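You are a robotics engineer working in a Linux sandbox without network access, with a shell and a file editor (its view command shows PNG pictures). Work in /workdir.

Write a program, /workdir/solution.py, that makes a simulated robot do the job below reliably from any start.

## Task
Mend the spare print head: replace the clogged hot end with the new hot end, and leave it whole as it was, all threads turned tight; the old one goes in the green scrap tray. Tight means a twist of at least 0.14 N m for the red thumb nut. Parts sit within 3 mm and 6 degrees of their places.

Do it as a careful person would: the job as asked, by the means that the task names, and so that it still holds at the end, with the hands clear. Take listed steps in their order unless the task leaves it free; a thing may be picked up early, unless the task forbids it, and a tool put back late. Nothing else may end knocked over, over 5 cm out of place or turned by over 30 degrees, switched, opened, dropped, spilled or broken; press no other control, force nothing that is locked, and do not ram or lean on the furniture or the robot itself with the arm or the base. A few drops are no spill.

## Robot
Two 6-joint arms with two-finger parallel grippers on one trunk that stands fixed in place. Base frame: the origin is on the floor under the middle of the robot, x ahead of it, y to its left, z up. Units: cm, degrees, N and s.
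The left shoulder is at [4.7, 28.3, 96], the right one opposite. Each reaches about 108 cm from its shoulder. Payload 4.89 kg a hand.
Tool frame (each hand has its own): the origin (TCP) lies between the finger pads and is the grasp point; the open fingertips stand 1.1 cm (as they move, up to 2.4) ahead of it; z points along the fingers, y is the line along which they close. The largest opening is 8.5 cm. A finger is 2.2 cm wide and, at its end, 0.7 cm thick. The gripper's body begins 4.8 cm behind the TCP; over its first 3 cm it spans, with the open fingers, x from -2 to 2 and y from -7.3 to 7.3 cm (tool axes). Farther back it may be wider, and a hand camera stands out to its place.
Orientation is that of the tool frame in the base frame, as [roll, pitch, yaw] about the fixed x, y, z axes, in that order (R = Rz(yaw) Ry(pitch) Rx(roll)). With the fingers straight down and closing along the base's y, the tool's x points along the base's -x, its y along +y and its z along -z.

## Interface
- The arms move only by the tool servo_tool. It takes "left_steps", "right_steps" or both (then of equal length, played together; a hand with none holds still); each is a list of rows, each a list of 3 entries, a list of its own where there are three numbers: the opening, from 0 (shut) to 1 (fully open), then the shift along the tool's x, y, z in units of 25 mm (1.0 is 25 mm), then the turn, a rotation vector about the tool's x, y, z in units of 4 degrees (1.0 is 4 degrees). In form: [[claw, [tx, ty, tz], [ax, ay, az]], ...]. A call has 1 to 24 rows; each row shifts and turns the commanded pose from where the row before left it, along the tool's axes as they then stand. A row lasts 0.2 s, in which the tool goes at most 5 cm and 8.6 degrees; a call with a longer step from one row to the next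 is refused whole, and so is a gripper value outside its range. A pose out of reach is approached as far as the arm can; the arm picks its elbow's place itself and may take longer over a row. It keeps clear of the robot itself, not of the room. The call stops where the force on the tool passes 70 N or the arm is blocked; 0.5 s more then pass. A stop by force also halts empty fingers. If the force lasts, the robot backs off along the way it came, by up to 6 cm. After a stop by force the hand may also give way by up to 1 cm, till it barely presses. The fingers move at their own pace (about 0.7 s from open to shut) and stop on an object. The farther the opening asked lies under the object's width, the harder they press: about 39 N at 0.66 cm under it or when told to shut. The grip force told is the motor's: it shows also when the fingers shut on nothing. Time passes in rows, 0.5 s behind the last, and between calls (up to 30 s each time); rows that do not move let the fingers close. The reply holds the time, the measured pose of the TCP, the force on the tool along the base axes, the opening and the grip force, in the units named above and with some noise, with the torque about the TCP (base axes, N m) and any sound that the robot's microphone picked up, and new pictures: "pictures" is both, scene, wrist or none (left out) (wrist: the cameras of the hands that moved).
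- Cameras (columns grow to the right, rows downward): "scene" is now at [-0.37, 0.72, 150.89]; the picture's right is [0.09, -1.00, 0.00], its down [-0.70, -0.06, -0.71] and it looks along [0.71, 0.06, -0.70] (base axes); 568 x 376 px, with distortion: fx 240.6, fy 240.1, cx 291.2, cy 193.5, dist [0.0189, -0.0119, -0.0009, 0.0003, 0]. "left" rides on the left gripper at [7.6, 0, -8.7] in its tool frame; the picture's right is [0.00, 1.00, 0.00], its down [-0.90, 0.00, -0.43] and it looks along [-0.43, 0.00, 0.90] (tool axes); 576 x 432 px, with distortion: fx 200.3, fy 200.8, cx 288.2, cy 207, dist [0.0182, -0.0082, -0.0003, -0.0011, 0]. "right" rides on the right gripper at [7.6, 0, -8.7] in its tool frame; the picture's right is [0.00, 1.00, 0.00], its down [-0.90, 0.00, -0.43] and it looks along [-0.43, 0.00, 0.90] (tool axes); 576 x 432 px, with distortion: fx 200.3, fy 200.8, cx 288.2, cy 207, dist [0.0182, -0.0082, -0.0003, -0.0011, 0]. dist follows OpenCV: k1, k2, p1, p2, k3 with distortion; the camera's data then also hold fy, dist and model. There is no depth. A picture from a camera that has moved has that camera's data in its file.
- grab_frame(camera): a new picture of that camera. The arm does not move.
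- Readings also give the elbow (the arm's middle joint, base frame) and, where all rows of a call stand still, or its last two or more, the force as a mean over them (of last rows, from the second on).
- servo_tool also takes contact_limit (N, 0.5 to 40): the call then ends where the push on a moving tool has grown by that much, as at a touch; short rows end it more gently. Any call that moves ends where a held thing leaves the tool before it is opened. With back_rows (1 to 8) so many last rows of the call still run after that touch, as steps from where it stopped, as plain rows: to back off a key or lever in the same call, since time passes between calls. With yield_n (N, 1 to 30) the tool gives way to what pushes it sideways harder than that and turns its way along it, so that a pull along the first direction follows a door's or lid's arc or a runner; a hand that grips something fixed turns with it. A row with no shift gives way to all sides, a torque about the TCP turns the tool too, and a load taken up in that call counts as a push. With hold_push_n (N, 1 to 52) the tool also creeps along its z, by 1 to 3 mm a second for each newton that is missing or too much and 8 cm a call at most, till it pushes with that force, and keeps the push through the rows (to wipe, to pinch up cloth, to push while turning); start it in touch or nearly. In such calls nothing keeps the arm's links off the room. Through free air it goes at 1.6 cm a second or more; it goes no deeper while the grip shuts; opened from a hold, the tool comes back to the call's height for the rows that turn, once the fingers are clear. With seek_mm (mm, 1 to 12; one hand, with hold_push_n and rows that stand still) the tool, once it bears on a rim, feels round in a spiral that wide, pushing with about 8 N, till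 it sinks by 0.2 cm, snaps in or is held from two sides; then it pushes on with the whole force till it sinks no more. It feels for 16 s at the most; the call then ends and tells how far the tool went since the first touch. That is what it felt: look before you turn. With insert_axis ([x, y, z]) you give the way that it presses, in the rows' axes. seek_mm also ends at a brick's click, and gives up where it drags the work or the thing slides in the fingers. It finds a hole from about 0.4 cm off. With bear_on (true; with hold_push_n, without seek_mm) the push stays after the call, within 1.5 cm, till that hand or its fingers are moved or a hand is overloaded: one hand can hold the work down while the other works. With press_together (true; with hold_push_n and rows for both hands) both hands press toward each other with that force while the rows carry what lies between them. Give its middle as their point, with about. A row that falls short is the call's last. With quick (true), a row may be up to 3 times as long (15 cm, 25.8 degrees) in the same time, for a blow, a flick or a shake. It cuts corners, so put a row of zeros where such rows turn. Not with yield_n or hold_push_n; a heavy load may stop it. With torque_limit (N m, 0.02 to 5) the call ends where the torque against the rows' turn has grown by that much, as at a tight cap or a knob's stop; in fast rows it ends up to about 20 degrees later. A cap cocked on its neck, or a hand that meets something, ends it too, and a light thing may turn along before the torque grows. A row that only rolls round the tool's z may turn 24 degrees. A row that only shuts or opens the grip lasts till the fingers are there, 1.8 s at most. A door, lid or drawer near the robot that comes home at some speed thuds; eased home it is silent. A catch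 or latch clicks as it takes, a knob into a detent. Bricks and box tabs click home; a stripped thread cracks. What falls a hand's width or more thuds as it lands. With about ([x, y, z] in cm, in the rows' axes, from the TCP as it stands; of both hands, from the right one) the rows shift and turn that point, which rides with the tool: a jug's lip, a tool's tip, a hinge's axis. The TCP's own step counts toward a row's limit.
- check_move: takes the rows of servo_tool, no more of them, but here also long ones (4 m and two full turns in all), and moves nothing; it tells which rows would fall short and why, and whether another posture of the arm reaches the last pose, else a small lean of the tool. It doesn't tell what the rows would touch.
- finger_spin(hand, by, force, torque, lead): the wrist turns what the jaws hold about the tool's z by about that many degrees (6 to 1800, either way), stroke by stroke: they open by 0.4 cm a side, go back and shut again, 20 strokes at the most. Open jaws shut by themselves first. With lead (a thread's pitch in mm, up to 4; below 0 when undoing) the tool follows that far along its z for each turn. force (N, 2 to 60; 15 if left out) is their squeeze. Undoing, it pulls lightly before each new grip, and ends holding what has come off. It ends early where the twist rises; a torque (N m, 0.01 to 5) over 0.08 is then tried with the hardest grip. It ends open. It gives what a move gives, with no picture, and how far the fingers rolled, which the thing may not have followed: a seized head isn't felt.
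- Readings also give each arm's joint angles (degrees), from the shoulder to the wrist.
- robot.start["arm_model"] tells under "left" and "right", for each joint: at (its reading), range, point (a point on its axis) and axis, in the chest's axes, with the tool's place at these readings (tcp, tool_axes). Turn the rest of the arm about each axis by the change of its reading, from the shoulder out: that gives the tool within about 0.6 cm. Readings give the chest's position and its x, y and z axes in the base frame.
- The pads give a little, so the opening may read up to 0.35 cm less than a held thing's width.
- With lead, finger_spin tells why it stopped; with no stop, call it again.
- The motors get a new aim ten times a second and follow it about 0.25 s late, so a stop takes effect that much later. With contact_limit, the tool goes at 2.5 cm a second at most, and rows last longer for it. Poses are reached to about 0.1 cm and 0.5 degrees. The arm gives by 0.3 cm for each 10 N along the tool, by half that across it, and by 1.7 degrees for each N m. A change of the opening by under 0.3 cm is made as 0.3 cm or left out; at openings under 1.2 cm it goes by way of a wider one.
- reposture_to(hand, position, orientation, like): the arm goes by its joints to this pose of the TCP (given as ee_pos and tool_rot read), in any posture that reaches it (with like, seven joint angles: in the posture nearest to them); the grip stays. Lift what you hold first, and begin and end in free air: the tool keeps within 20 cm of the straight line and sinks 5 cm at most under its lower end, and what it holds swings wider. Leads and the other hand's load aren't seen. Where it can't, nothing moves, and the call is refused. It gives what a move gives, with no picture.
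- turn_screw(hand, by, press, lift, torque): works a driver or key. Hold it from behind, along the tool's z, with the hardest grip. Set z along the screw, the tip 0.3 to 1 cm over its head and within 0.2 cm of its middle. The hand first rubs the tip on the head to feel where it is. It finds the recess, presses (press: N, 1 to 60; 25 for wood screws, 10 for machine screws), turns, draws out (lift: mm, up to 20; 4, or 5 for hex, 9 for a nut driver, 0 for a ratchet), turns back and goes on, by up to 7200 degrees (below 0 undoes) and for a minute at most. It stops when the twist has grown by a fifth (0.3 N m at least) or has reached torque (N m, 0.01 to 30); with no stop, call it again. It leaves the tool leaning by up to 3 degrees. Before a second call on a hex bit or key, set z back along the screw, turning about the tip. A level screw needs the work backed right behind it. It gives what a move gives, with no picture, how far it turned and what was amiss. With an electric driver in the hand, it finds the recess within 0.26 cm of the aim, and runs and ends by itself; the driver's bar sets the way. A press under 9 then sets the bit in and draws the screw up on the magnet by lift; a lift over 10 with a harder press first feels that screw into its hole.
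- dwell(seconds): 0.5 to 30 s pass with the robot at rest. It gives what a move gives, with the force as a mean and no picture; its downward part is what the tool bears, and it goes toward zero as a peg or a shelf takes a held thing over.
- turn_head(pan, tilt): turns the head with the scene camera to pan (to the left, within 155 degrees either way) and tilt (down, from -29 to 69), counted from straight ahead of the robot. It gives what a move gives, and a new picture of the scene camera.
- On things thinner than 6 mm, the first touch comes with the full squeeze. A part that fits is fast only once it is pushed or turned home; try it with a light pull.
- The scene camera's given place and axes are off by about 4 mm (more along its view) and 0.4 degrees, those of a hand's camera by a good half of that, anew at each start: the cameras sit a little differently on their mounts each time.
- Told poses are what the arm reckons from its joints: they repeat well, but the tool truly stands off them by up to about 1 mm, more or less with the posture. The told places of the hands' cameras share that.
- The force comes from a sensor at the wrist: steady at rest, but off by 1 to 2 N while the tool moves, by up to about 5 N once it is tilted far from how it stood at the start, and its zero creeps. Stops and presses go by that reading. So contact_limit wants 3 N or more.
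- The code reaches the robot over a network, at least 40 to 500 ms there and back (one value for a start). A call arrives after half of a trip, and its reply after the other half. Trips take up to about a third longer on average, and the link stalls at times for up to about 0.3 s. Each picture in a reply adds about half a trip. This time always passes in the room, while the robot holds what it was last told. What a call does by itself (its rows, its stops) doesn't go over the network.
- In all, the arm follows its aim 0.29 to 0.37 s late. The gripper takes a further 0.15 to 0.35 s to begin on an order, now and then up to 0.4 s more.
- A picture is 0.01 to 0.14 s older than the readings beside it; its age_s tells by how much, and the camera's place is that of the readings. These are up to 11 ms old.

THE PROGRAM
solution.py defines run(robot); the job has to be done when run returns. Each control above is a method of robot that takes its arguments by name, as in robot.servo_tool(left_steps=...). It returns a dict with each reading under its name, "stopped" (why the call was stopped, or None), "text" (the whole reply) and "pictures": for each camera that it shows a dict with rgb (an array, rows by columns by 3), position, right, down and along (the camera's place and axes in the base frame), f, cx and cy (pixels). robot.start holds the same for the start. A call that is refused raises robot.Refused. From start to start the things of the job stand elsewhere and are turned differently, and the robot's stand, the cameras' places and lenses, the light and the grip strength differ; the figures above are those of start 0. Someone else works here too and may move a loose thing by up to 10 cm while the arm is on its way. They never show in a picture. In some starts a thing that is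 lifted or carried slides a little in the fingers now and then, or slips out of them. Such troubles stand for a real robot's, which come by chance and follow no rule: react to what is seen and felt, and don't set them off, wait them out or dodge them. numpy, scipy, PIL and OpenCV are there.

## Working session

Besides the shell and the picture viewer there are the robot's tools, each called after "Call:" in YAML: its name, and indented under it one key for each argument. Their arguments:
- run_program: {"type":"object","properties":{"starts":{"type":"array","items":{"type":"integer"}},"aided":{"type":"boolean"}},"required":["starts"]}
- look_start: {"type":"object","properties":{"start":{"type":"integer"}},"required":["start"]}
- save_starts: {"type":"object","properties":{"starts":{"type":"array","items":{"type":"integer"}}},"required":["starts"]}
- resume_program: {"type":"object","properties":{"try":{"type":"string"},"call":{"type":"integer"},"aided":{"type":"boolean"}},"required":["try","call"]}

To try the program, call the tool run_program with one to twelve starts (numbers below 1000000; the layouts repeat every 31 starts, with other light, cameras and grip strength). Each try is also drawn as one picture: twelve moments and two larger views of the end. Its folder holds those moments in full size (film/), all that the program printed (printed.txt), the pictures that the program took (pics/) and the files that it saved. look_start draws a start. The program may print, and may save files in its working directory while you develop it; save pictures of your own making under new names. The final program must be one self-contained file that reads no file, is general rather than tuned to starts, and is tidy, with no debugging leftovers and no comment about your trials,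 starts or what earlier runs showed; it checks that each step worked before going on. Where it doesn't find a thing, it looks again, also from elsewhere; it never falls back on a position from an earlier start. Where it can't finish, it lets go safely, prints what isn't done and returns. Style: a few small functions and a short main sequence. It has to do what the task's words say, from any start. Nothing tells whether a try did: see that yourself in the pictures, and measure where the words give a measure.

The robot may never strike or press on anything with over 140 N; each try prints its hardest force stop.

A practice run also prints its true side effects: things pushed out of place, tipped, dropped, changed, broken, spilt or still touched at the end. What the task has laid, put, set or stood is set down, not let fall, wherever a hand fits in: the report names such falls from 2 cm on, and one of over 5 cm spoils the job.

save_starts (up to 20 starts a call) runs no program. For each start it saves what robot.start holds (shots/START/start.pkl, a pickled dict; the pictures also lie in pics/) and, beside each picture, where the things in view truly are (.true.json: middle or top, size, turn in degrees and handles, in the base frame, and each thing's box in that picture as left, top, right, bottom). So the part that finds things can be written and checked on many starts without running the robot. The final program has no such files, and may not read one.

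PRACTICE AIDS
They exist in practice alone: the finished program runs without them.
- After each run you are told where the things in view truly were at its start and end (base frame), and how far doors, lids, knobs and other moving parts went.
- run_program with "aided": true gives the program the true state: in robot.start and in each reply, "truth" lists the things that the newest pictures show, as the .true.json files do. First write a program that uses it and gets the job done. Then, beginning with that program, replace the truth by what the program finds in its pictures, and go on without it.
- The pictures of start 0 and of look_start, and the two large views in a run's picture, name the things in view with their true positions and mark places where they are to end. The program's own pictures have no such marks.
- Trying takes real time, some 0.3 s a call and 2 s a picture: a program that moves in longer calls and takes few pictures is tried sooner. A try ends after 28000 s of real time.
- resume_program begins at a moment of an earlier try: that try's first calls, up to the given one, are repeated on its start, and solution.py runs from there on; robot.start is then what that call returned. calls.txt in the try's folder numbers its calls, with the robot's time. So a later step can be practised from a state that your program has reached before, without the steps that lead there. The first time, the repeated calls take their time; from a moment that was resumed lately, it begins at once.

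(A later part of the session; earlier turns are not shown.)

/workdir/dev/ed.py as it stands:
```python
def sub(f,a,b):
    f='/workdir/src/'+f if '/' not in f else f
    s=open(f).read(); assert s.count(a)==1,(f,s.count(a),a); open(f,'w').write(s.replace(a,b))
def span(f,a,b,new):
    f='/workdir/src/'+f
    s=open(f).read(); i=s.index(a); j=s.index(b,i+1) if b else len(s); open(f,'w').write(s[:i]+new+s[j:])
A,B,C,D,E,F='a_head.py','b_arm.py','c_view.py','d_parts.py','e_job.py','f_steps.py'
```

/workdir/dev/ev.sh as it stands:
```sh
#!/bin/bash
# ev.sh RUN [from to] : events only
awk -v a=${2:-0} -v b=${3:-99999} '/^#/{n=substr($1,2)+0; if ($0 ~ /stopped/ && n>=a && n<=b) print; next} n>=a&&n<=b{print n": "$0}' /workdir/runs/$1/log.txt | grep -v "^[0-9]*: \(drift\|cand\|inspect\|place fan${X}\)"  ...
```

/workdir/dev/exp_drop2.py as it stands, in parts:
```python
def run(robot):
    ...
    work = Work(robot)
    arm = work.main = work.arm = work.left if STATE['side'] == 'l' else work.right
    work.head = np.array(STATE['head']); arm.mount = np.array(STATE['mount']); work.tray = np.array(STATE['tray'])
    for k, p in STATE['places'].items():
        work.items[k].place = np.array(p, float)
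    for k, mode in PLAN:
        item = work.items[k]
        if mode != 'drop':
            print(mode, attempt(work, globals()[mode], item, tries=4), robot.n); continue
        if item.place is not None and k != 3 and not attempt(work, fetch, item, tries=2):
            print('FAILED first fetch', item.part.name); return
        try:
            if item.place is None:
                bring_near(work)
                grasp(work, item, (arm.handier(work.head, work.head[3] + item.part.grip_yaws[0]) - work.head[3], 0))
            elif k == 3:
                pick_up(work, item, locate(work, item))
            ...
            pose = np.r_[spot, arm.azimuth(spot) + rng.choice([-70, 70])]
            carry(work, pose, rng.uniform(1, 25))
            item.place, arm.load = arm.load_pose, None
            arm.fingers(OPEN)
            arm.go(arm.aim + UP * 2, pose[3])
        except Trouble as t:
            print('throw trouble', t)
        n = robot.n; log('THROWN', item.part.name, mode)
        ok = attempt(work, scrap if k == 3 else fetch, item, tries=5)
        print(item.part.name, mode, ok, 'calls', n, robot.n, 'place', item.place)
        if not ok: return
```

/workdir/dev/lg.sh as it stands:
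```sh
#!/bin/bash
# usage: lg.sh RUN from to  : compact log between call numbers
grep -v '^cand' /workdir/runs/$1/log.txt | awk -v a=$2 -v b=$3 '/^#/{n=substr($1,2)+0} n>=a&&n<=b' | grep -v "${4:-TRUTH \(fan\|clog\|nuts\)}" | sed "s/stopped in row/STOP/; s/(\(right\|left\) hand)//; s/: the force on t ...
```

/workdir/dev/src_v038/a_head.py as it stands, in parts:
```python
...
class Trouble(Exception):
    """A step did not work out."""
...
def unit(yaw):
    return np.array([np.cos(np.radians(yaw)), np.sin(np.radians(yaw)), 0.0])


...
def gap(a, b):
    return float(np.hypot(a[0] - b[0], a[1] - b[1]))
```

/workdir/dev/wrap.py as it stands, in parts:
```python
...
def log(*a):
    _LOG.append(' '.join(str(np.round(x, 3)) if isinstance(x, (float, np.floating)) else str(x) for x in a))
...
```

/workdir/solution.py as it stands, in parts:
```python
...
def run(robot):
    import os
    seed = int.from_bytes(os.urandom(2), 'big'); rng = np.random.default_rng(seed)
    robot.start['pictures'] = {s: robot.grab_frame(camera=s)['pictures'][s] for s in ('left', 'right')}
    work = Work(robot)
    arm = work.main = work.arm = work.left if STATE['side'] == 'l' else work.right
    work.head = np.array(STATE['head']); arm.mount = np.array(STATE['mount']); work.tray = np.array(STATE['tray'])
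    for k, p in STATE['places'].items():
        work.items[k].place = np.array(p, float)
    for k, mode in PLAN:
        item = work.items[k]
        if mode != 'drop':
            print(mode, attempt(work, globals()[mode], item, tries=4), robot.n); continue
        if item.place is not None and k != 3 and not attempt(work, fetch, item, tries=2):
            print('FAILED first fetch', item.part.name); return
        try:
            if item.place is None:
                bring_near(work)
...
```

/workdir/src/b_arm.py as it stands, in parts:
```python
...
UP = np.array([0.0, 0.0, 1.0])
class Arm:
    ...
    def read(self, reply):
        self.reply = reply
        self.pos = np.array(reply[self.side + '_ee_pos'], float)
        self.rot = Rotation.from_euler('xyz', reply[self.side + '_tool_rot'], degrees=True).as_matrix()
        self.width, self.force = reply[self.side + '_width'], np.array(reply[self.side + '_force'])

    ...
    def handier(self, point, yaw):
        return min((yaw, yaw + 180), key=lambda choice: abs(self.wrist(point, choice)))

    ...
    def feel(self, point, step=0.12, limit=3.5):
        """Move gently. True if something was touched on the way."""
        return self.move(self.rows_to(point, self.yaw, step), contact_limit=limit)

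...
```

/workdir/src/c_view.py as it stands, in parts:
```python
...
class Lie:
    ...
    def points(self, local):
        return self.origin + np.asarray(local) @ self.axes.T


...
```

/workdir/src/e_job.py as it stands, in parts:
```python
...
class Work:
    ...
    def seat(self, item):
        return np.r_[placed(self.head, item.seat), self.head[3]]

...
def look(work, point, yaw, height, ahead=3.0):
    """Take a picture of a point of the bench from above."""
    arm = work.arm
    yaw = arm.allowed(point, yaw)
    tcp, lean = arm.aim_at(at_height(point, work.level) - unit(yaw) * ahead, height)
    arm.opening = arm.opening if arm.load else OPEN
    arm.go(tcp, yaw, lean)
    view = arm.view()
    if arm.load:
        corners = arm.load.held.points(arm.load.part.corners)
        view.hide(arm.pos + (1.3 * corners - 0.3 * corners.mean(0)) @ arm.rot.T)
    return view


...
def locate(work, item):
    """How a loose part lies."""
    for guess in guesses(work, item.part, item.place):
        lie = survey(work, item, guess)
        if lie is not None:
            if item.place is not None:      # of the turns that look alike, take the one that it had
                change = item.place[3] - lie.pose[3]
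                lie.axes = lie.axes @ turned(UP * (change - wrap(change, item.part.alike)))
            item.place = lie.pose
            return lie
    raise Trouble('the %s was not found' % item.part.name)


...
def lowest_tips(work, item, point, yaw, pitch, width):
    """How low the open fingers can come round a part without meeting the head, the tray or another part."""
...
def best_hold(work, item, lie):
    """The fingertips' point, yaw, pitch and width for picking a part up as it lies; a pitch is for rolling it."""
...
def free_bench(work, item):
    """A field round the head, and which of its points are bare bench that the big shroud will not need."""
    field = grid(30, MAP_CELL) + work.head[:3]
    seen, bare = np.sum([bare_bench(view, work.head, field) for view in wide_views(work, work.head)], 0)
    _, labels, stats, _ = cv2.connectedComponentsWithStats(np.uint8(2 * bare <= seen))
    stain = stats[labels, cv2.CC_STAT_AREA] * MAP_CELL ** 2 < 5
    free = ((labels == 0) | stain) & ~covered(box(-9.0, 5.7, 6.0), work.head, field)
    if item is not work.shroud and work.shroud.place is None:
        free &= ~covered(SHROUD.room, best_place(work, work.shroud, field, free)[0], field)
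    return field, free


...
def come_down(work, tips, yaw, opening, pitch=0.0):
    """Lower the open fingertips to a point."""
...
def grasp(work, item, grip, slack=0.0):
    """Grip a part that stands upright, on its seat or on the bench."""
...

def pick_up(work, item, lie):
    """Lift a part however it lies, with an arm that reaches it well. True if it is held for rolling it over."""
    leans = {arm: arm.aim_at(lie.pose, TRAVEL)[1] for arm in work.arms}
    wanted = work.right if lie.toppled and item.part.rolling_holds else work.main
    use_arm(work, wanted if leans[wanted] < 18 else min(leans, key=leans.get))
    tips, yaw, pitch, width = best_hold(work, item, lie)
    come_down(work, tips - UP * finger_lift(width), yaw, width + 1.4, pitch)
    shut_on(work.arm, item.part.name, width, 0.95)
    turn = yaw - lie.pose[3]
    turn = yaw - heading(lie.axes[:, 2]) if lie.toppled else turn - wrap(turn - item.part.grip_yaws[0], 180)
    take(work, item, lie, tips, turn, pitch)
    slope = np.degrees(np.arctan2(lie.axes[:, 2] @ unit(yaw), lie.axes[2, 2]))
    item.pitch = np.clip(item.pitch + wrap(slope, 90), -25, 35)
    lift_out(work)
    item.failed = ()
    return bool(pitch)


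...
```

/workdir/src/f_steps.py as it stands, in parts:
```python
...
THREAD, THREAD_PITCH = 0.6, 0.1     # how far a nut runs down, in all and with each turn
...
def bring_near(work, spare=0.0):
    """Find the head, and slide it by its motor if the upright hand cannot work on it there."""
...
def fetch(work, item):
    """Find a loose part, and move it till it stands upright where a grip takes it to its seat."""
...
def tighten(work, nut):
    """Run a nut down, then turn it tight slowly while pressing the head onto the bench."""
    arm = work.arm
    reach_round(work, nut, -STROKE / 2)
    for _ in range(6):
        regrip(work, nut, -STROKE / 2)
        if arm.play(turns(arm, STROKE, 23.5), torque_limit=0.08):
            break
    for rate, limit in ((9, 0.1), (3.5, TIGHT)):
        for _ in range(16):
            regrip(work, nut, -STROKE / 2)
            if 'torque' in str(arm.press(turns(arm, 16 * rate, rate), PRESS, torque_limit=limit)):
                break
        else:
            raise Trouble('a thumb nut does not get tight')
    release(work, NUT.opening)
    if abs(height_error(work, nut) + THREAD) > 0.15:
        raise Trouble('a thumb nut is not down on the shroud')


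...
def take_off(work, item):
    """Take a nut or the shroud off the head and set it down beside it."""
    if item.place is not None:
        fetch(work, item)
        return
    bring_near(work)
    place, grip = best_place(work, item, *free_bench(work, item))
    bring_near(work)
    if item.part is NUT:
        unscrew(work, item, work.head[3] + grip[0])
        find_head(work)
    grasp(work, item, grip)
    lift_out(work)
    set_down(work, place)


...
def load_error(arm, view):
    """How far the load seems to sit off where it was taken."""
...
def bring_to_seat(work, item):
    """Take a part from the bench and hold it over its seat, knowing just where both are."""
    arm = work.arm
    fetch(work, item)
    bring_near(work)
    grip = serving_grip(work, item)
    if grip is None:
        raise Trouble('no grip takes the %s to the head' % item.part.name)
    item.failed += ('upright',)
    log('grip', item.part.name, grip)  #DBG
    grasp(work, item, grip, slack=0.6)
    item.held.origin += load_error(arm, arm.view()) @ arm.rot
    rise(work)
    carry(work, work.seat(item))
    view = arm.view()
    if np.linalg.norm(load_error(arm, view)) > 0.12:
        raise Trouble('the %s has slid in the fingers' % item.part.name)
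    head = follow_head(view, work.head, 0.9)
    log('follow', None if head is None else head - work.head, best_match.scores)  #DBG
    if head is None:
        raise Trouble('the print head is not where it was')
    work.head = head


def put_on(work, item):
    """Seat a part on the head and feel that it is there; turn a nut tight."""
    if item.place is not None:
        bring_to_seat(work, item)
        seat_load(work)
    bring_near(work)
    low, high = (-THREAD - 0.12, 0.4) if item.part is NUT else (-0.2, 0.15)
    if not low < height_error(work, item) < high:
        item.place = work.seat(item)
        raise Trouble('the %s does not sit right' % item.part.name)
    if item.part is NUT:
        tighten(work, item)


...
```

```bash
cd /workdir && python - <<'E'
exec(open('dev/ed.py').read())
sub(E,"def pick_up(work, item, lie):",'''def draw_out(work, item, lie):
    """Draw a part that the fingers cannot get round into the open, with their shut tips on its top."""
    arm, corners = work.arm, lie.points(item.part.corners)
    top = corners[corners[:, 2] > corners[:, 2].max() - 0.3].mean(0)

    def hindrance(way):
        path = [top + distance * unit(way) for distance in (0.4, 1.2, 2.0, 3.5)]
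        return sum(lowest_tips(work, item, point, way + 90, 0, 0) + gap(point, work.head) / 100 for point in path)

    way = min(range(0, 360, 15), key=hindrance)
    log('draw out', top, way, hindrance(way) / 4)  #DBG
    come_down(work, top + 0.4 * unit(way) + UP * 0.6, arm.handier(top, way + 90), 0)
    arm.feel(arm.aim - UP * 1.2)
    arm.feel(arm.aim + 3 * unit(way) - UP * 0.05, step=0.3, limit=6.0)
    item.failed = ()
    raise Trouble('the %s had to be drawn into the open' % item.part.name)


def pick_up(work, item, lie):''')
sub(E,"""    tips, yaw, pitch, width = best_hold(work, item, lie)
""","""    if len(item.failed) > 2:
        draw_out(work, item, lie)
    tips, yaw, pitch, width = best_hold(work, item, lie)
""")
sub(F,"tries=8","tries=12")
E
sed -i 's/item, tries=4), robot.n/item, tries=8), robot.n/; s/item, tries=5)$/item, tries=8)/' dev/exp_drop2.py
python dev/mkdrop.py 038_start24 "[(1,'fetch'),(0,'drop'),(1,'drop'),(0,'drop'),(1,'drop'),(0,'drop'),(1,'drop')]" "STATE['places'].update({0:(95.4,-12.8,80,0),1:(76.2,4,80,0)})" | cut -c1-20
```

```text
call 157 STATE = {'s
PLAN = [(1,'fetch'),
STATE['places'].upda
```

Call:
resume_program:
  try: "runs/045_start24"
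  call: 516
  aided: true

```text
start 24: the program ran to its end; ended at 1395 s after 263 calls; force stops 0; side effects: none; picture: runs/046_start24/film.png
truly, at the start (base frame, cm): spare print head middle [76.5, -0.8, 83.0], turned -23.0 degrees; new hot end middle [79.9, -18.0, 81.1], turned 151.0 degrees; fan shroud middle [78.1, -1.5, 83.6], turned -23.0 degrees; red thumb nut middle [76.7, -4.8, 85.7], turned -23.0 degrees; red thumb nut middle [79.5, 1.9, 85.7], turned -23.0 degrees; clogged hot end middle [78.6, -1.7, 83.0], turned -23.0 degrees; green scrap tray top [61.5, 11.3, 80.4], turned -45.0 degrees; cross screwdriver middle [62.9, 46.0, 92.5], turned 39.0 degrees; green scrap tray middle [61.5, 11.3, 81.1], turned -45.0 degrees; red spare gear middle [70.7, 26.2, 80.7], turned -5.0 degrees; blue spare gear middle [77.1, 24.7, 80.7], turned -25.0 degrees; yellow spare gear middle [77.8, 18.4, 80.7], turned -45.0 degrees; yellow filament offcut middle [77.9, 29.9, 80.1], turned -37.0 degrees
truly, at the end (base frame, cm): spare print head middle [76.4, -0.7, 83.0], turned -21.0 degrees; new hot end middle [79.9, -18.0, 81.1], turned 151.0 degrees; fan shroud middle [78.1, -1.3, 83.6], turned -21.0 degrees; red thumb nut middle [93.9, -19.7, 81.1], turned 144.0 degrees; red thumb nut middle [76.2, 4.0, 82.7], turned -125.0 degrees; clogged hot end middle [78.5, -1.5, 83.0], turned -21.0 degrees; green scrap tray top [61.5, 11.3, 80.4], turned -45.0 degrees; printed case lid middle [85.9, 12.4, 80.8], turned -41.0 degrees; yellow spare gear middle [77.8, 18.4, 80.7], turned -45.0 degrees; green scrap tray middle [61.5, 11.3, 81.1], turned -45.0 degrees; blue spare gear middle [77.1, 24.7, 80.7], turned -25.0 degrees; dryer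 heat dial middle [88.8, 21.7, 84.2], turned to 0.0 degrees (shut 0.0, open 240.0); half printed block middle [96.5, 9.5, 80.6], turned -17.0 degrees; dryer start button middle [93.9, 17.6, 84.5], slid to -0.0 (shut 0.0, open 0.2); red spare gear middle [70.7, 26.2, 80.7], turned -5.0 degrees; white calibration cube middle [101.1, 10.6, 81.0], turned -37.0 degrees
truly, parts that move: dryer heat dial turns from 0 (shut) to 240 (open) degrees: 0 at the start, 0 to 0 on the way, 0 at the end; dryer start button slides from 0 (shut) to 2 (open) mm: -0 at the start, -0 to -0 on the way, -0 at the end
fetch: the fingers did not shut on the thumb nut
fetch: the fingers did not shut on the thumb nut
fetch: the fingers did not shut on the thumb nut
fetch: the thumb nut had to be drawn into the open
fetch: the fingers did not shut on the thumb nut
fetch: the fingers did not shut on the thumb nut
fetch: the fingers did not shut on the thumb nut
fetch: the thumb nut had to be drawn into the open
fetch False 170
thumb nut drop True calls 187 223 place [ 93.92 -19.61  79.92 103.27]
fetch: the fingers did not shut on the thumb nut
fetch: the fingers did not shut on the thumb nut
FAILED first fetch thumb nut
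calls 263 time 1394.6 cpu 27
```

```bash
cd /workdir && n=$(awk '/^#/{n=substr($1,2)} /^draw out/{print n; exit}' runs/046_start24/log.txt); dev/lg.sh 046_start24 $n $((n+7)) | cut -c1-200;  grep "^draw out" runs/046_start24/log.txt
```

```text
#81 pic right
drift [-0.01  0.06  0.13] aim [0.   0.   0.03]
place fan shroud 41.676 [ 87.73  -9.37  79.92 160.14] (90, 0)
draw out [75.94  4.31 83.9 ] 45 81.465
#82 t1094.7 r n14  [76.19, 4.6, 90.52] [-180.0, 0.1, 134.9] j6 69.6 w 0.0 F [-0.4, 0.3, 0.6] Mz 0.0  aim [ 0.03 -0.01  0.  ]
#83 t1097.7 r n11 cl3.5} [76.21, 4.58, 86.93] [179.9, 0.1, 134.9] j6 69.5 w 0.0 F [0.1, 0.5, 0.6] Mz 0.02  aim [ 0.01  0.01 -0.01]
#84 t1100.6 r n11 cl3.5} [76.21, 4.57, 86.07] [179.9, 0.1, 134.9] j6 69.5 w 0.0 F [-0.2, 0.2, 1.3] Mz 0.01 STOP 11  force
#85 t1103.7 r n11 cl6.0} [78.31, 6.68, 86.11] [-179.8, -0.3, 135.4] j6 69.7 w 0.0 F [-0.4, 0.4, 0.2] Mz -0.02  aim [ 0.02  0.01 -0.09]
TROUBLE the thumb nut had to be drawn into the open
STEP fetch thumb nut
#86 t1104.9 r n1  [78.3, 6.68, 86.08] [-179.8, -0.3, 135.4] j6 69.7 w 1.29 F [-0.4, 0.5, 0.1] Mz -0.01  aim [ 0.02  0.01 -0.01]
#87 t1106.3 r n3  [78.3, 6.69, 90.46] [-179.8, -0.3, 135.4] j6 69.7 w 1.29 F [0.0, 0.5, 0.2] Mz -0.03  aim [ 0.02 -0.    0.05]
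#88 t1108.4 r n6  [73.9, -2.25, 91.41] [179.8, -0.1, 79.6] j6 120.9 w 8.51 F [0.1, 0.4, 0.3] Mz -0.02  aim [0.08 0.   0.01]
draw out [75.94  4.31 83.9 ] 45 81.465
draw out [75.69  4.27 83.9 ] 60 81.468
```

```bash
cd /workdir && python - <<'E'
exec(open('dev/ed.py').read())
sub(E,"(0.4, 1.2, 2.0, 3.5)]","(-0.4, 0.8, 2.0, 3.5)]")
sub(E,"point, way + 90, 0, 0)","point, way, 0, 0)")
sub(E,"top + 0.4 * unit(way) + UP * 0.6, arm.handier(top, way + 90), 0)","top - 0.4 * unit(way) + UP * 0.6, arm.handier(top, way), 0)")
sub(E,"arm.aim + 3 * unit(way) - UP * 0.05","arm.aim + 4 * unit(way) - UP * 0.1")
E
python dev/mkdrop.py 038_start24 "[(1,'fetch'),(0,'drop'),(1,'drop'),(0,'drop'),(1,'drop'),(0,'drop'),(1,'drop')]" "STATE['places'].update({0:(95.4,-12.8,80,0),1:(76.2,4,80,0)})" | cut -c1-20; sed -i 's/^    for k, mode in PLAN:/    work.items[1].failed = (0, 1, 2)\n&/' solution.py
```

```text
call 157 STATE = {'s
PLAN = [(1,'fetch'),
STATE['places'].upda
```

Call:
resume_program:
  try: "runs/045_start24"
  call: 516
  aided: true

```text
start 24: the program ran to its end; ended at 1759 s after 432 calls; force stops 0; side effects: none; picture: runs/047_start24/film.png
truly, at the start (base frame, cm): spare print head middle [76.5, -0.8, 83.0], turned -23.0 degrees; new hot end middle [79.9, -18.0, 81.1], turned 151.0 degrees; fan shroud middle [78.1, -1.5, 83.6], turned -23.0 degrees; red thumb nut middle [76.7, -4.8, 85.7], turned -23.0 degrees; red thumb nut middle [79.5, 1.9, 85.7], turned -23.0 degrees; clogged hot end middle [78.6, -1.7, 83.0], turned -23.0 degrees; green scrap tray top [61.5, 11.3, 80.4], turned -45.0 degrees; cross screwdriver middle [62.9, 46.0, 92.5], turned 39.0 degrees; green scrap tray middle [61.5, 11.3, 81.1], turned -45.0 degrees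; red spare gear middle [70.7, 26.2, 80.7], turned -5.0 degrees; blue spare gear middle [77.1, 24.7, 80.7], turned -25.0 degrees; yellow spare gear middle [77.8, 18.4, 80.7], turned -45.0 degrees; yellow filament offcut middle [77.9, 29.9, 80.1], turned -37.0 degrees
truly, at the end (base frame, cm): spare print head middle [76.4, -0.6, 83.0], turned -20.0 degrees; new hot end middle [79.9, -18.0, 81.1], turned 151.0 degrees; fan shroud middle [77.9, -1.2, 83.6], turned -19.0 degrees; red thumb nut middle [90.8, -1.7, 81.1], turned -105.0 degrees; red thumb nut middle [93.8, -20.1, 81.1], turned -33.0 degrees; clogged hot end middle [78.5, -1.3, 83.0], turned -20.0 degrees; green scrap tray top [61.5, 11.3, 80.4], turned -45.0 degrees; hex key middle [103.9, -9.2, 80.2], turned 130.0 degrees; pliers middle [103.9, 0.4, 80.8], turned -37.0 degrees; steel parts dish middle [117.0, -14.5, 82.1], turned -45.0 degrees; black filament offcut middle [117.2, -25.6, 80.1], turned 125.0 degrees; cross screwdriver middle [62.9, 46.0, 92.5], turned 39.0 degrees; half printed block middle [96.5, 9.5, 80.6], turned -17.0 degrees; white calibration cube middle [101.1, 10.6, 81.0], turned -37.0 degrees; printed case lid middle [85.9, 12.4, 80.8], turned -41.0 degrees; wiping cloth middle [45.5, 62.2, 91.3], its own corners [[28.5, 62.5, 91.3], [44.6, 45.6, 91.4], [61.7, 61.8, 91.3], [45.6, 78.6, 91.3]], 100% lying open
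truly, parts that move: dryer start button slides from 0 (shut) to 2 (open) mm: -0 at the start, -0 to -0 on the way, -0 at the end; dryer heat dial turns from 0 (shut) to 240 (open) degrees: 0 at the start, 0 to 0 on the way, 0 at the end
fetch: the thumb nut had to be drawn into the open
fetch True 78
thumb nut drop True calls 93 139 place [ 91.61  -0.93  79.92 -67.22]
thumb nut drop True calls 154 208 place [ 93.7  -19.78  79.92  92.3 ]
thumb nut drop True calls 223 259 place [ 91.35  -0.96  79.92 -53.05]
thumb nut drop True calls 274 330 place [ 93.81 -19.72  79.92  92.43]
thumb nut drop True calls 345 381 place [ 90.88  -1.65  79.92 -30.76]
thumb nut drop True calls 396 432 place [ 93.85 -20.04  79.92  92.63]
calls 432 time 1758.4 cpu 40
```

```bash
cd /workdir && python - <<'E'
exec(open('dev/ed.py').read())
sub(E,"    if item is not work.shroud and work.shroud.place is None:","    if item is not work.shroud and work.shroud.place is None and work.old_end.place is None:")
E
python dev/mkdrop.py 038_start2 "[(2,'drop'),(2,'drop'),(2,'drop'),(3,'scrap'),(4,'drop'),(4,'drop'),(4,'drop'),(4,'put_on'),(2,'drop'),(2,'put_on')]" | cut -c1-250
```

```text
call 167 STATE = {'side': 'l', 'mount': [0.04, -0.03, 0.05, 0.01, -0.05, -0.06], 'head': [82.47, 5.01, 79.98, 323.84], 'tray': (61.5, 18.4, 80.0, -45.0), 'places': {0: (88.3, -4.2, 80.0, -84.0), 1: (66.0, 6.4, 80.0, -89.0), 4: (79.8, -8.0, 80.0, -108
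PLAN = [(2,'drop'),(2,'drop'),(2,'drop'),(3,'scrap'),(4,'drop'),(4,'drop'),(4,'drop'),(4,'put_on'),(2,'drop'),(2,'put_on')]
```

Call:
resume_program:
  try: "runs/038_start2"
  call: 167
  aided: true

```text
start 2: the program ran to its end; ended at 1182 s after 503 calls; force stops 0; side effects: none; picture: runs/048_start2/film.png
truly, at the start (base frame, cm): spare print head middle [81.2, 6.0, 83.0], turned -43.0 degrees; new hot end middle [79.8, -8.0, 81.1], turned -108.0 degrees; fan shroud middle [82.4, 4.9, 83.6], turned -43.0 degrees; red thumb nut middle [80.0, 2.2, 85.7], turned -43.0 degrees; red thumb nut middle [84.9, 7.5, 85.7], turned -43.0 degrees; clogged hot end middle [82.9, 4.5, 83.0], turned -43.0 degrees; green scrap tray top [61.5, 18.4, 80.4], turned -45.0 degrees; cross screwdriver middle [62.9, 53.0, 92.5], turned 39.0 degrees; red spare gear middle [70.7, 33.2, 80.7], turned -5.0 degrees; green scrap tray middle [61.5, 18.4, 81.1], turned -45.0 degrees; blue spare gear middle [77.1, 31.8, 80.7], turned -25.0 degrees; yellow spare gear middle [77.8, 25.5, 80.7], turned -45.0 degrees; dryer heat dial middle [88.8, 28.7, 84.2], turned to 0.0 degrees (shut 0.0, open 240.0); printed case lid middle [85.9, 19.4, 80.8], turned -41.0 degrees; wiping cloth middle [45.5, 69.3, 91.3], its own corners [[28.5, 69.5, 91.3], [44.6, 52.7, 91.4], [61.7, 68.9, 91.3], [45.6, 85.7, 91.3]], 100% lying open; dryer start button middle [93.9, 24.6, 84.5], slid to -0.0 (shut 0.0, open 0.2)
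truly, at the end (base frame, cm): spare print head middle [81.2, 6.2, 83.0], turned -36.0 degrees; new hot end middle [83.2, 5.5, 83.2], turned -18.0 degrees; fan shroud middle [82.6, 5.3, 83.7], turned -36.0 degrees; red thumb nut middle [88.4, -5.6, 81.1], turned -77.0 degrees; red thumb nut middle [64.8, 6.2, 81.1], turned -78.0 degrees; clogged hot end middle [61.9, 18.0, 81.5], turned -46.0 degrees; green scrap tray top [61.5, 18.4, 80.4], turned -45.0 degrees; printed case lid middle [87.6, 22.2, 80.8], turned -17.0 degrees; half printed block middle [96.5, 16.6, 80.6], turned -17.0 degrees; pliers middle [103.9, 7.5, 80.8], turned -37.0 degrees; yellow spare gear middle [77.8, 25.5, 80.7], turned -45.0 degrees; dryer start button middle [93.9, 24.6, 84.5], slid to -0.0 (shut 0.0, open 0.2); white calibration cube middle [101.1, 17.7, 81.0], turned -37.0 degrees; dryer heat dial middle [88.8, 28.7, 84.2], turned to 0.0 degrees (shut 0.0, open 240.0); green scrap tray middle [61.5, 18.4, 81.1], turned -45.0 degrees; green calibration cube middle [104.6, 20.6, 81.0], turned -12.0 degrees
truly, parts that move: dryer heat dial turns from 0 (shut) to 240 (open) degrees: 0 at the start, 0 to 0 on the way, 0 at the end; dryer start button slides from 0 (shut) to 2 (open) mm: -0 at the start, -0 to -0 on the way, -0 at the end
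fetch: the fan shroud slipped out of the fingers
fan shroud drop True calls 11 67 place [72.38 -1.86 79.98 43.62]
fan shroud drop True calls 82 141 place [ 87.32 -10.61  79.98  63.75]
throw trouble the fan shroud slipped out of the fingers
fan shroud drop True calls 153 162 place [ 85.88 -10.4   79.98  39.15]
scrap True 186
new hot end drop True calls 227 267 place [72.63 -1.89 79.98  7.59]
throw trouble the new hot end slipped out of the fingers
new hot end drop True calls 280 290 place [ 72.96  -1.78  79.98 -77.08]
new hot end drop True calls 305 339 place [ 73.41  -3.87  79.98 129.55]
put_on True 369
fan shroud drop True calls 385 393 place [ 84.89  -2.68  79.98 -69.56]
put on: the fan shroud does not sit right
put on: the fan shroud has slid in the fingers
put_on True 503
calls 503 time 1182.3 cpu 39
```

```bash
cd /workdir && W=190 dev/ev.sh 048_start2 | grep -i "lid\|THROWN\|TROUBLE" | cut -c1-130; echo; W=190 dev/ev.sh 048_start2 380 | grep -v "TRUTH nuts\|STOP$" | awk '/ T fan/{c++; if (c%4) next} {print}' | cut -c1-130 | head -70
```

```text
10: T printed case lid ((87.6, 22.2, 80.8), -17.0, 0)
11: THROWN fan shroud drop
32: TROUBLE the fan shroud slipped out of the fingers
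82: THROWN fan shroud drop
153: THROWN fan shroud drop
227: THROWN new hot end drop
280: THROWN new hot end drop
305: THROWN new hot end drop
385: THROWN fan shroud drop
423: TROUBLE the fan shroud does not sit right
467: TROUBLE the fan shroud has slid in the fingers

384: T new hot end ((83.2, 5.5, 83.2), -17.0, 9)
384: T fan shroud ((84.8, -2.7, 82.0), -69.0, 0)
385: THROWN fan shroud drop
385: STEP fetch fan shroud
393: fit fan shroud [0.83] [84.88 -2.69 82.27] up [-0. -0. 1.] [ 59.89 1778.67 700.26 312.43]
393: STEP put_on fan shroud
401: fit fan shroud [0.84] [84.89 -2.7 82.26] up [-0. -0. 1.] [ 59.28 1797.53 714.88 309.82]
403: grip fan shroud (270, -6)
407: grip_error fan shroud [-0.05 -0.05 0. ] [0.83]
410: grip_error fan shroud [0.04 0.04 0. ] [0.97]
410: follow [-0.02 -0.01 0. 0.04] [0.43, 0.98, 0.34, 0.98]
411: T fan shroud ((82.5, 5.0, 88.4), -36.0, 0)
411: settled [-0.04 -0.03 4.76]
412: seat fan shroud [-0.02 -0.05 4.4 ]
#413 t1030.2 l n24 {'hold_push_n': 8, 'seek_mm': 3, 'insert_axis': [0.10452846326765347, -1.249000902703301e-16, 0.994521895368273
413: T new hot end ((83.2, 5.5, 83.3), -17.0, 0)
414: T new hot end ((83.2, 5.5, 83.3), -17.0, 1)
414: seek fan shroud [-0.05 0.17 0.16]
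415: T new hot end ((83.2, 5.5, 83.2), -18.0, 2)
415: T fan shroud ((82.5, 5.3, 83.7), -36.0, 2)
422: height fan shroud 0.15
423: TROUBLE the fan shroud does not sit right
423: STEP put_on fan shroud
432: fit fan shroud [0.84] [82.57 5.21 83.95] up [-0.02 -0.04 1. ] [ 40.81 1273.15 280. 164.76]
440: hold 84.376 0 [82.56 5.19 83.98] 233.893 0.0 4.2
443: T new hot end ((83.2, 5.5, 83.2), -18.0, 1)
444: T new hot end ((83.2, 5.5, 83.2), -18.0, 2)
446: T fan shroud ((74.3, -3.9, 89.0), 44.0, 2)
448: lower True 0.421
458: fit fan shroud [0.86] [74.33 -3.82 82.31] up [-0. -0.01 1. ] [ 31.77 1694.41 690.39 233.05]
460: grip fan shroud (90, 0)
463: T fan shroud ((74.3, -3.8, 82.0), 44.0, 0)
464: grip_error fan shroud [-0.03 -0.05 0. ] [0.96]
467: grip_error fan shroud [0.12 0.02 0. ] [0.91]
467: TROUBLE the fan shroud has slid in the fingers
467: STEP put_on fan shroud
469: T fan shroud ((74.3, -3.8, 82.6), 44.0, 0)
470: lower True 0.343
480: fit fan shroud [0.86] [74.35 -3.81 82.27] up [0. 0. 1.] [ 30.21 1701.22 673.4 250.83]
482: grip fan shroud (90, 0)
486: grip_error fan shroud [-0.03 -0.03 0. ] [0.97]
488: T fan shroud ((82.6, 5.4, 89.3), -36.0, 0)
489: grip_error fan shroud [0.02 0.01 0. ] [0.87]
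489: follow [-0.01 0.02 0. 0.06] [0.97, 0.97, 0.98, 0.42]
490: settled [-0.03 -0. 4.68]
491: T new hot end ((83.2, 5.5, 83.3), -18.0, 0)
492: T fan shroud ((82.6, 5.3, 83.8), -36.0, 0)
492: seat fan shroud [-0.02 -0.05 0.17]
494: push fan shroud [-0.04 -0.01 0.18]
495: T new hot end ((83.2, 5.5, 83.2), -18.0, 2)
502: height fan shroud 0.13
```

```bash
cd /workdir && python - <<'E'
import re,glob,numpy as np,collections
R=collections.defaultdict(list)
for f in sorted(glob.glob('runs/03[78]_*/log.txt')):
    step=''
    for l in open(f):
        if l.startswith('STEP'): step=l.split()[1]
        m=re.match(r'height (.*) (\S+)$',l)
        if m and step!='set_up':
            v=float(m[2]); R[m[1]+(' tight' if v<-0.35 else '')].append(v)
        m=re.match(r'grip_error (.*) \[(.*?)\] ',l)
        if m: R['grip '+m[1]].append(np.linalg.norm(list(map(float,m[2].split()))))
for k,v in R.items():
    if k.startswith('grip'): v=v[1::2]
    print(k,len(v),np.sort(v).round(2).tolist())
E
```

```text
grip new hot end 33 [0.02, 0.03, 0.03, 0.03, 0.03, 0.04, 0.05, 0.05, 0.05, 0.06, 0.06, 0.07, 0.07, 0.07, 0.07, 0.08, 0.08, 0.08, 0.09, 0.11, 0.12, 0.12, 0.12, 0.12, 0.12, 0.13, 0.14, 0.14, 0.15, 0.15, 0.19, 0.2, 0.23]
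new hot end 23 [-0.02, -0.02, -0.02, -0.01, -0.01, -0.01, -0.01, -0.01, 0.0, 0.0, 0.0, 0.0, 0.0, 0.0, 0.0, 0.0, 0.01, 0.01, 0.01, 0.01, 0.02, 0.02, 0.03]
grip fan shroud 24 [0.0, 0.01, 0.01, 0.01, 0.02, 0.02, 0.02, 0.02, 0.04, 0.04, 0.04, 0.04, 0.04, 0.05, 0.05, 0.05, 0.05, 0.06, 0.06, 0.06, 0.07, 0.1, 0.12, 0.16]
fan shroud 23 [-0.03, -0.02, -0.02, -0.01, -0.01, -0.01, -0.01, -0.01, -0.01, 0.0, 0.0, 0.0, 0.0, 0.0, 0.0, 0.0, 0.01, 0.01, 0.01, 0.02, 0.02, 0.02, 0.04]
grip thumb nut 47 [0.0, 0.0, 0.01, 0.01, 0.01, 0.01, 0.01, 0.01, 0.01, 0.01, 0.02, 0.02, 0.02, 0.02, 0.02, 0.02, 0.02, 0.02, 0.03, 0.03, 0.03, 0.03, 0.03, 0.03, 0.03, 0.03, 0.03, 0.03, 0.03, 0.03, 0.03, 0.04, 0.04, 0.04, 0.04, 0.04, 0.05, 0.05, 0.05, 0.05, 0.06, 0.06, 0.06, 0.06, 0.06, 0.11, 0.12]
thumb nut 46 [-0.15, -0.14, -0.14, -0.13, -0.13, -0.13, -0.13, -0.13, -0.13, -0.13, -0.13, -0.13, -0.12, -0.12, -0.12, -0.12, -0.12, -0.12, -0.12, -0.12, -0.12, -0.12, -0.12, -0.12, -0.12, -0.11, -0.11, -0.11, -0.11, -0.11, -0.11, -0.11, -0.11, -0.11, -0.11, -0.11, -0.1, -0.1, -0.1, -0.1, -0.1, -0.1, -0.1, -0.09, -0.09, -0.09]
thumb nut tight 47 [-0.65, -0.63, -0.62, -0.62, -0.62, -0.62, -0.61, -0.61, -0.61, -0.61, -0.61, -0.6, -0.6, -0.6, -0.6, -0.6, -0.6, -0.6, -0.6, -0.6, -0.6, -0.6, -0.6, -0.59, -0.59, -0.59, -0.59, -0.59, -0.59, -0.59, -0.59, -0.59, -0.59, -0.59, -0.59, -0.59, -0.59, -0.59, -0.58, -0.58, -0.58, -0.58, -0.58, -0.57, -0.57, -0.57, -0.56]
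```

```bash
cd /workdir && python - <<'E'
exec(open('dev/ed.py').read())
sub(F,"""    arm = work.arm
    fetch(work, item)
    bring_near(work)
    grip = serving""","""    arm = work.arm
    bring_near(work)
    grip = serving""")
sub(F,"""    if item.place is not None:
        bring_to_seat(work, item)
""","""    if item.place is not None:
        fetch(work, item)
        if item is work.shroud:
            put_on(work, work.new_end)      # it must still sit right when it gets covered
        bring_to_seat(work, item)
""")
sub(F,"else (-0.2, 0.15)","else (-0.15, 0.1)")
sub(F,"+ THREAD) > 0.15:","+ THREAD) > 0.12:")
sub(F,"load_error(arm, view)) > 0.12:","load_error(arm, view)) > 0.17:")
sub(F,"""        bring_near(work)
        grasp(work, item, (work.arm.handier""","""        bring_near(work)
        item.place = work.seat(item)
        grasp(work, item, (work.arm.handier""")
E
grep -n "^STEP put_on fan\|^THROWN" runs/048_start2/log.txt | tail -3; python dev/mkdrop.py 038_start2 "[(2,'put_on'),(0,'put_on'),(1,'put_on')]" "STATE['places']={0:(88.4,-5.6,80,0),1:(64.8,6.2,80,0),2:(84.8,-2.7,80,-69),3:(61.9,18,80,-46)}" | cut -c1-20
```

```text
722:STEP put_on fan shroud
787:STEP put_on fan shroud
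872:STEP put_on fan shroud
call 167 STATE = {'s
PLAN = [(2,'put_on')
STATE['places']={0:(
```

Call:
resume_program:
  try: "runs/048_start2"
  call: 552
  aided: true

```text
start 2: the program ran to its end; ended at 2998 s after 1343 calls; force stops 16, the hardest at 104 N; side effects: lid panel was pushed out of place; dryer was pushed out of place; gear yellow was pushed out of place; test cube black was pushed out of place; failed box was pushed out of place; picture: runs/049_start2/film.png
truly, at the start (base frame, cm): spare print head middle [81.2, 6.0, 83.0], turned -43.0 degrees; new hot end middle [79.8, -8.0, 81.1], turned -108.0 degrees; fan shroud middle [82.4, 4.9, 83.6], turned -43.0 degrees; red thumb nut middle [80.0, 2.2, 85.7], turned -43.0 degrees; red thumb nut middle [84.9, 7.5, 85.7], turned -43.0 degrees; clogged hot end middle [82.9, 4.5, 83.0], turned -43.0 degrees; green scrap tray top [61.5, 18.4, 80.4], turned -45.0 degrees; cross screwdriver middle [62.9, 53.0, 92.5], turned 39.0 degrees; red spare gear middle [70.7, 33.2, 80.7], turned -5.0 degrees; green scrap tray middle [61.5, 18.4, 81.1], turned -45.0 degrees; blue spare gear middle [77.1, 31.8, 80.7], turned -25.0 degrees; yellow spare gear middle [77.8, 25.5, 80.7], turned -45.0 degrees; dryer heat dial middle [88.8, 28.7, 84.2], turned to 0.0 degrees (shut 0.0, open 240.0); printed case lid middle [85.9, 19.4, 80.8], turned -41.0 degrees; wiping cloth middle [45.5, 69.3, 91.3], its own corners [[28.5, 69.5, 91.3], [44.6, 52.7, 91.4], [61.7, 68.9, 91.3], [45.6, 85.7, 91.3]], 100% lying open; dryer start button middle [93.9, 24.6, 84.5], slid to -0.0 (shut 0.0, open 0.2)
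truly, at the end (base frame, cm): spare print head middle [86.0, -2.0, 83.6], turned -120.0 degrees; new hot end middle [92.8, 16.7, 81.1], turned -174.0 degrees; fan shroud middle [70.9, -1.3, 82.0], turned 99.0 degrees; red thumb nut middle [87.8, 12.3, 81.1], turned 143.0 degrees; clogged hot end middle [61.8, 18.0, 81.5], turned -45.0 degrees; green scrap tray top [61.5, 18.4, 80.4], turned -45.0 degrees; hex key middle [104.5, -3.2, 80.2], turned 134.0 degrees; pliers middle [103.9, 7.5, 80.8], turned -37.0 degrees; printed case lid middle [78.3, 22.2, 80.8], turned -26.0 degrees; green scrap tray middle [61.5, 18.4, 81.1], turned -45.0 degrees; white calibration cube middle [101.9, 17.9, 81.0], turned -46.0 degrees
truly, parts that move: dryer heat dial turns from 0 (shut) to 240 (open) degrees: 0 at the start, 0 to 0 on the way, 0 at the end; dryer start button slides from 0 (shut) to 2 (open) mm: -0 at the start, -0 to -0 on the way, -0 at the end; dryer lid turns from 0 (shut) to 92 (open) degrees: -0 at the start, -0 to -0 on the way, -0 at the end; top drawer slides from 0 (shut) to 445 (open) mm: 0 at the start, 0 to 0 on the way, 0 at the end
eft arm was stopped: stopped in row 1 (left hand): the force on the tool passed its limit at 70 N (the readings are from after the stop); the commanded pose is now the measured one
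put on: the left arm was stopped: stopped in row 24 (left hand): the force on the tool passed its limit at 84 N (the readings are from after the stop); the commanded pose is now the measured one
put on: the left arm was stopped: stopped in row 23 (left hand): the force on the tool passed its limit at 84 N (the readings are from after the stop); the commanded pose is now the measured one
put_on False 405
put on: the left arm was stopped: stopped in row 18 (left hand): the force on the tool passed its limit at 90 N (the readings are from after the stop); the commanded pose is now the measured one
put on: the left arm was stopped: stopped in row 9 (left hand): the force on the tool passed its limit at 70 N (the readings are from after the stop); the commanded pose is now the measured one
put on: the left arm was stopped: stopped in row 9 (left hand): the force on the tool passed its limit at 70 N (the readings are from after the stop); the commanded pose is now the measured one
put on: the left arm was stopped: stopped in row 24 (left hand): the force on the tool passed its limit at 99 N (the readings are from after the stop); the commanded pose is now the measured one
put on: the left arm was stopped: stopped in row 24 (left hand): the force on the tool passed its limit at 83 N (the readings are from after the stop); the commanded pose is now the measured one
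put on: the left arm was stopped: stopped in row 10 (left hand): the force on the tool passed its limit at 104 N (the readings are from after the stop); the commanded pose is now the measured one
put on: the left arm was stopped: stopped in row 24 (left hand): the force on the tool passed its limit at 89 N (the readings are from after the stop); the commanded pose is now the measured one
put on: the left arm was stopped: stopped in row 9 (left hand): the force on the tool passed its limit at 93 N (the readings are from after the stop); the commanded pose is now the measured one
put_on False 783
put on: the thumb nut was not found
put on: the thumb nut was not found
put on: the thumb nut was not found
put on: the thumb nut was not found
put on: the thumb nut was not found
put on: the thumb nut was not found
put on: the thumb nut was not found
put on: the thumb nut was not found
put_on False 1343
calls 1343 time 2997.3 cpu 278
```

```bash
cd /workdir && W=200 dev/ev.sh 049_start2 0 140 | grep -v "TRUTH nuts" | awk '/ T (fan|new)/{c++; if (c%3) next} {print}' | cut -c1-150 | head -70
```

```text
: TRUTH given True [{'name': 'spare print head', 'centre': [86.0, -2.0, 83.6], 'size': [13.7, 10.4,
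: TRUTH spare print head ((86.0, -2.0, 83.6), -120.0, 6)
: TRUTH new hot end ((92.8, 16.7, 81.1), -174.0, 0)
2: STEP put_on fan shroud
3: TRUTH green scrap tray ((61.5, 18.4, 81.1), -45.0, 0)
10: fit fan shroud [0.36] [84.56 -4.03 83.17] up [-0.69 -0.72 -0. ] [1136.72 1133.66 1288.92 1136.63]
26: fit fan shroud [0.86] [99.42 6.16 82.17] up [ 0.11 0.29 -0.95] [ 733.32 1293.57 104.98 319.04]
34: hold 82.405 2 [99.27 9.43 83.7 ] 88.953 0.0 4.2
39: T fan shroud ((99.3, 6.0, 90.4), -1.0, 162)
39: open place [71.07 -0.69 79.98] 94.996 43.958 12.444
#42 t1059.7 l n18 cl3.5} [69.08, 3.35, 84.59] [-179.9, 20.2, 114.2] j6 -48.0 w 4.37 F [0.3, -0.5, 0.3] Mz 0.0 STOP
42: T fan shroud ((70.7, -0.9, 82.3), 22.0, 173)
42: lower True 0.016
52: fit fan shroud [0.92] [70.84 -0.81 81.42] up [ 0. -0.01 -1. ] [ 767.37 1391.04 37.52 317.25]
54: hold 84.202 9 [71.29 -4.59 82.76] 201.925 -22.0 2.0
58: T fan shroud ((70.8, -0.9, 82.9), 22.0, 180)
59: open place [71.07 -0.69 79.98] 94.996 43.958 12.444
61: T fan shroud ((70.9, -0.6, 83.3), -84.0, 102)
#62 t1101.3 r n17 cl3.5} [67.64, -3.8, 84.95] [179.6, -56.0, 95.3] j6 88.9 w 1.6 F [-3.5, -3.5, -1.0] Mz -0.49 STOP
62: lower True 0.084
76: fit fan shroud [0.84] [71.03 -0.82 81.94] up [-0.06 1. 0. ] [ 361.47 1448.32 708. 45.44]
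78: hold 83.821 9 [67.44 -2.68 82.49] 93.629 -22.0 2.0
81: T fan shroud ((70.9, -1.3, 82.1), 77.0, 90)
83: open place [71.07 -0.69 79.98] 94.996 43.958 12.444
84: T fan shroud ((71.0, -0.8, 89.6), 95.0, 12)
#86 t1157.6 r n17 cl3.5} [67.72, -4.15, 82.76] [179.5, -56.3, 95.6] j6 87.8 w 1.6 F [-3.5, -3.5, -0.8] Mz -0.48 STOP
86: lower True 0.138
87: T fan shroud ((71.1, -0.6, 82.3), 95.0, 9)
100: fit fan shroud [0.86] [70.95 -1.25 82.29] up [0. 0.02 1. ] [ 33.92 1795.41 700.91 230.86]
125: T white calibration cube ((101.9, 17.9, 81.0), -46.0, 0)
125: T half printed block ((100.3, 20.9, 80.6), -42.0, 0)
125: T dryer start button ((99.1, 26.9, 84.5), None, None)
125: T dryer heat dial ((93.5, 30.1, 84.2), None, None)
129: T dryer start button ((99.8, 27.3, 84.5), None, None)
129: T dryer heat dial ((94.1, 30.4, 84.2), None, None)
129: T filament dryer ((100.3, 47.2, 84.5), -35.0, 0)
129: T dryer lid ((101.0, 48.1, 92.0), None, None)
130: T filament dryer ((100.4, 47.2, 84.5), -35.0, 0)
131: T dryer start button ((100.1, 27.4, 84.5), None, None)
131: T dryer heat dial ((94.3, 30.5, 84.2), None, None)
#135 t1247.1 l n23 [61.97, 39.21, 91.53] [-178.9, -3.7, -44.5] j6 123.5 w 8.48 F [4.2, -4.5, -1.7] Mz -0.27 STOP
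135: T filament dryer ((100.5, 47.4, 84.5), -34.0, 0)
135: TROUBLE the left arm was stopped: STOP
135: STEP put_on fan shroud
```

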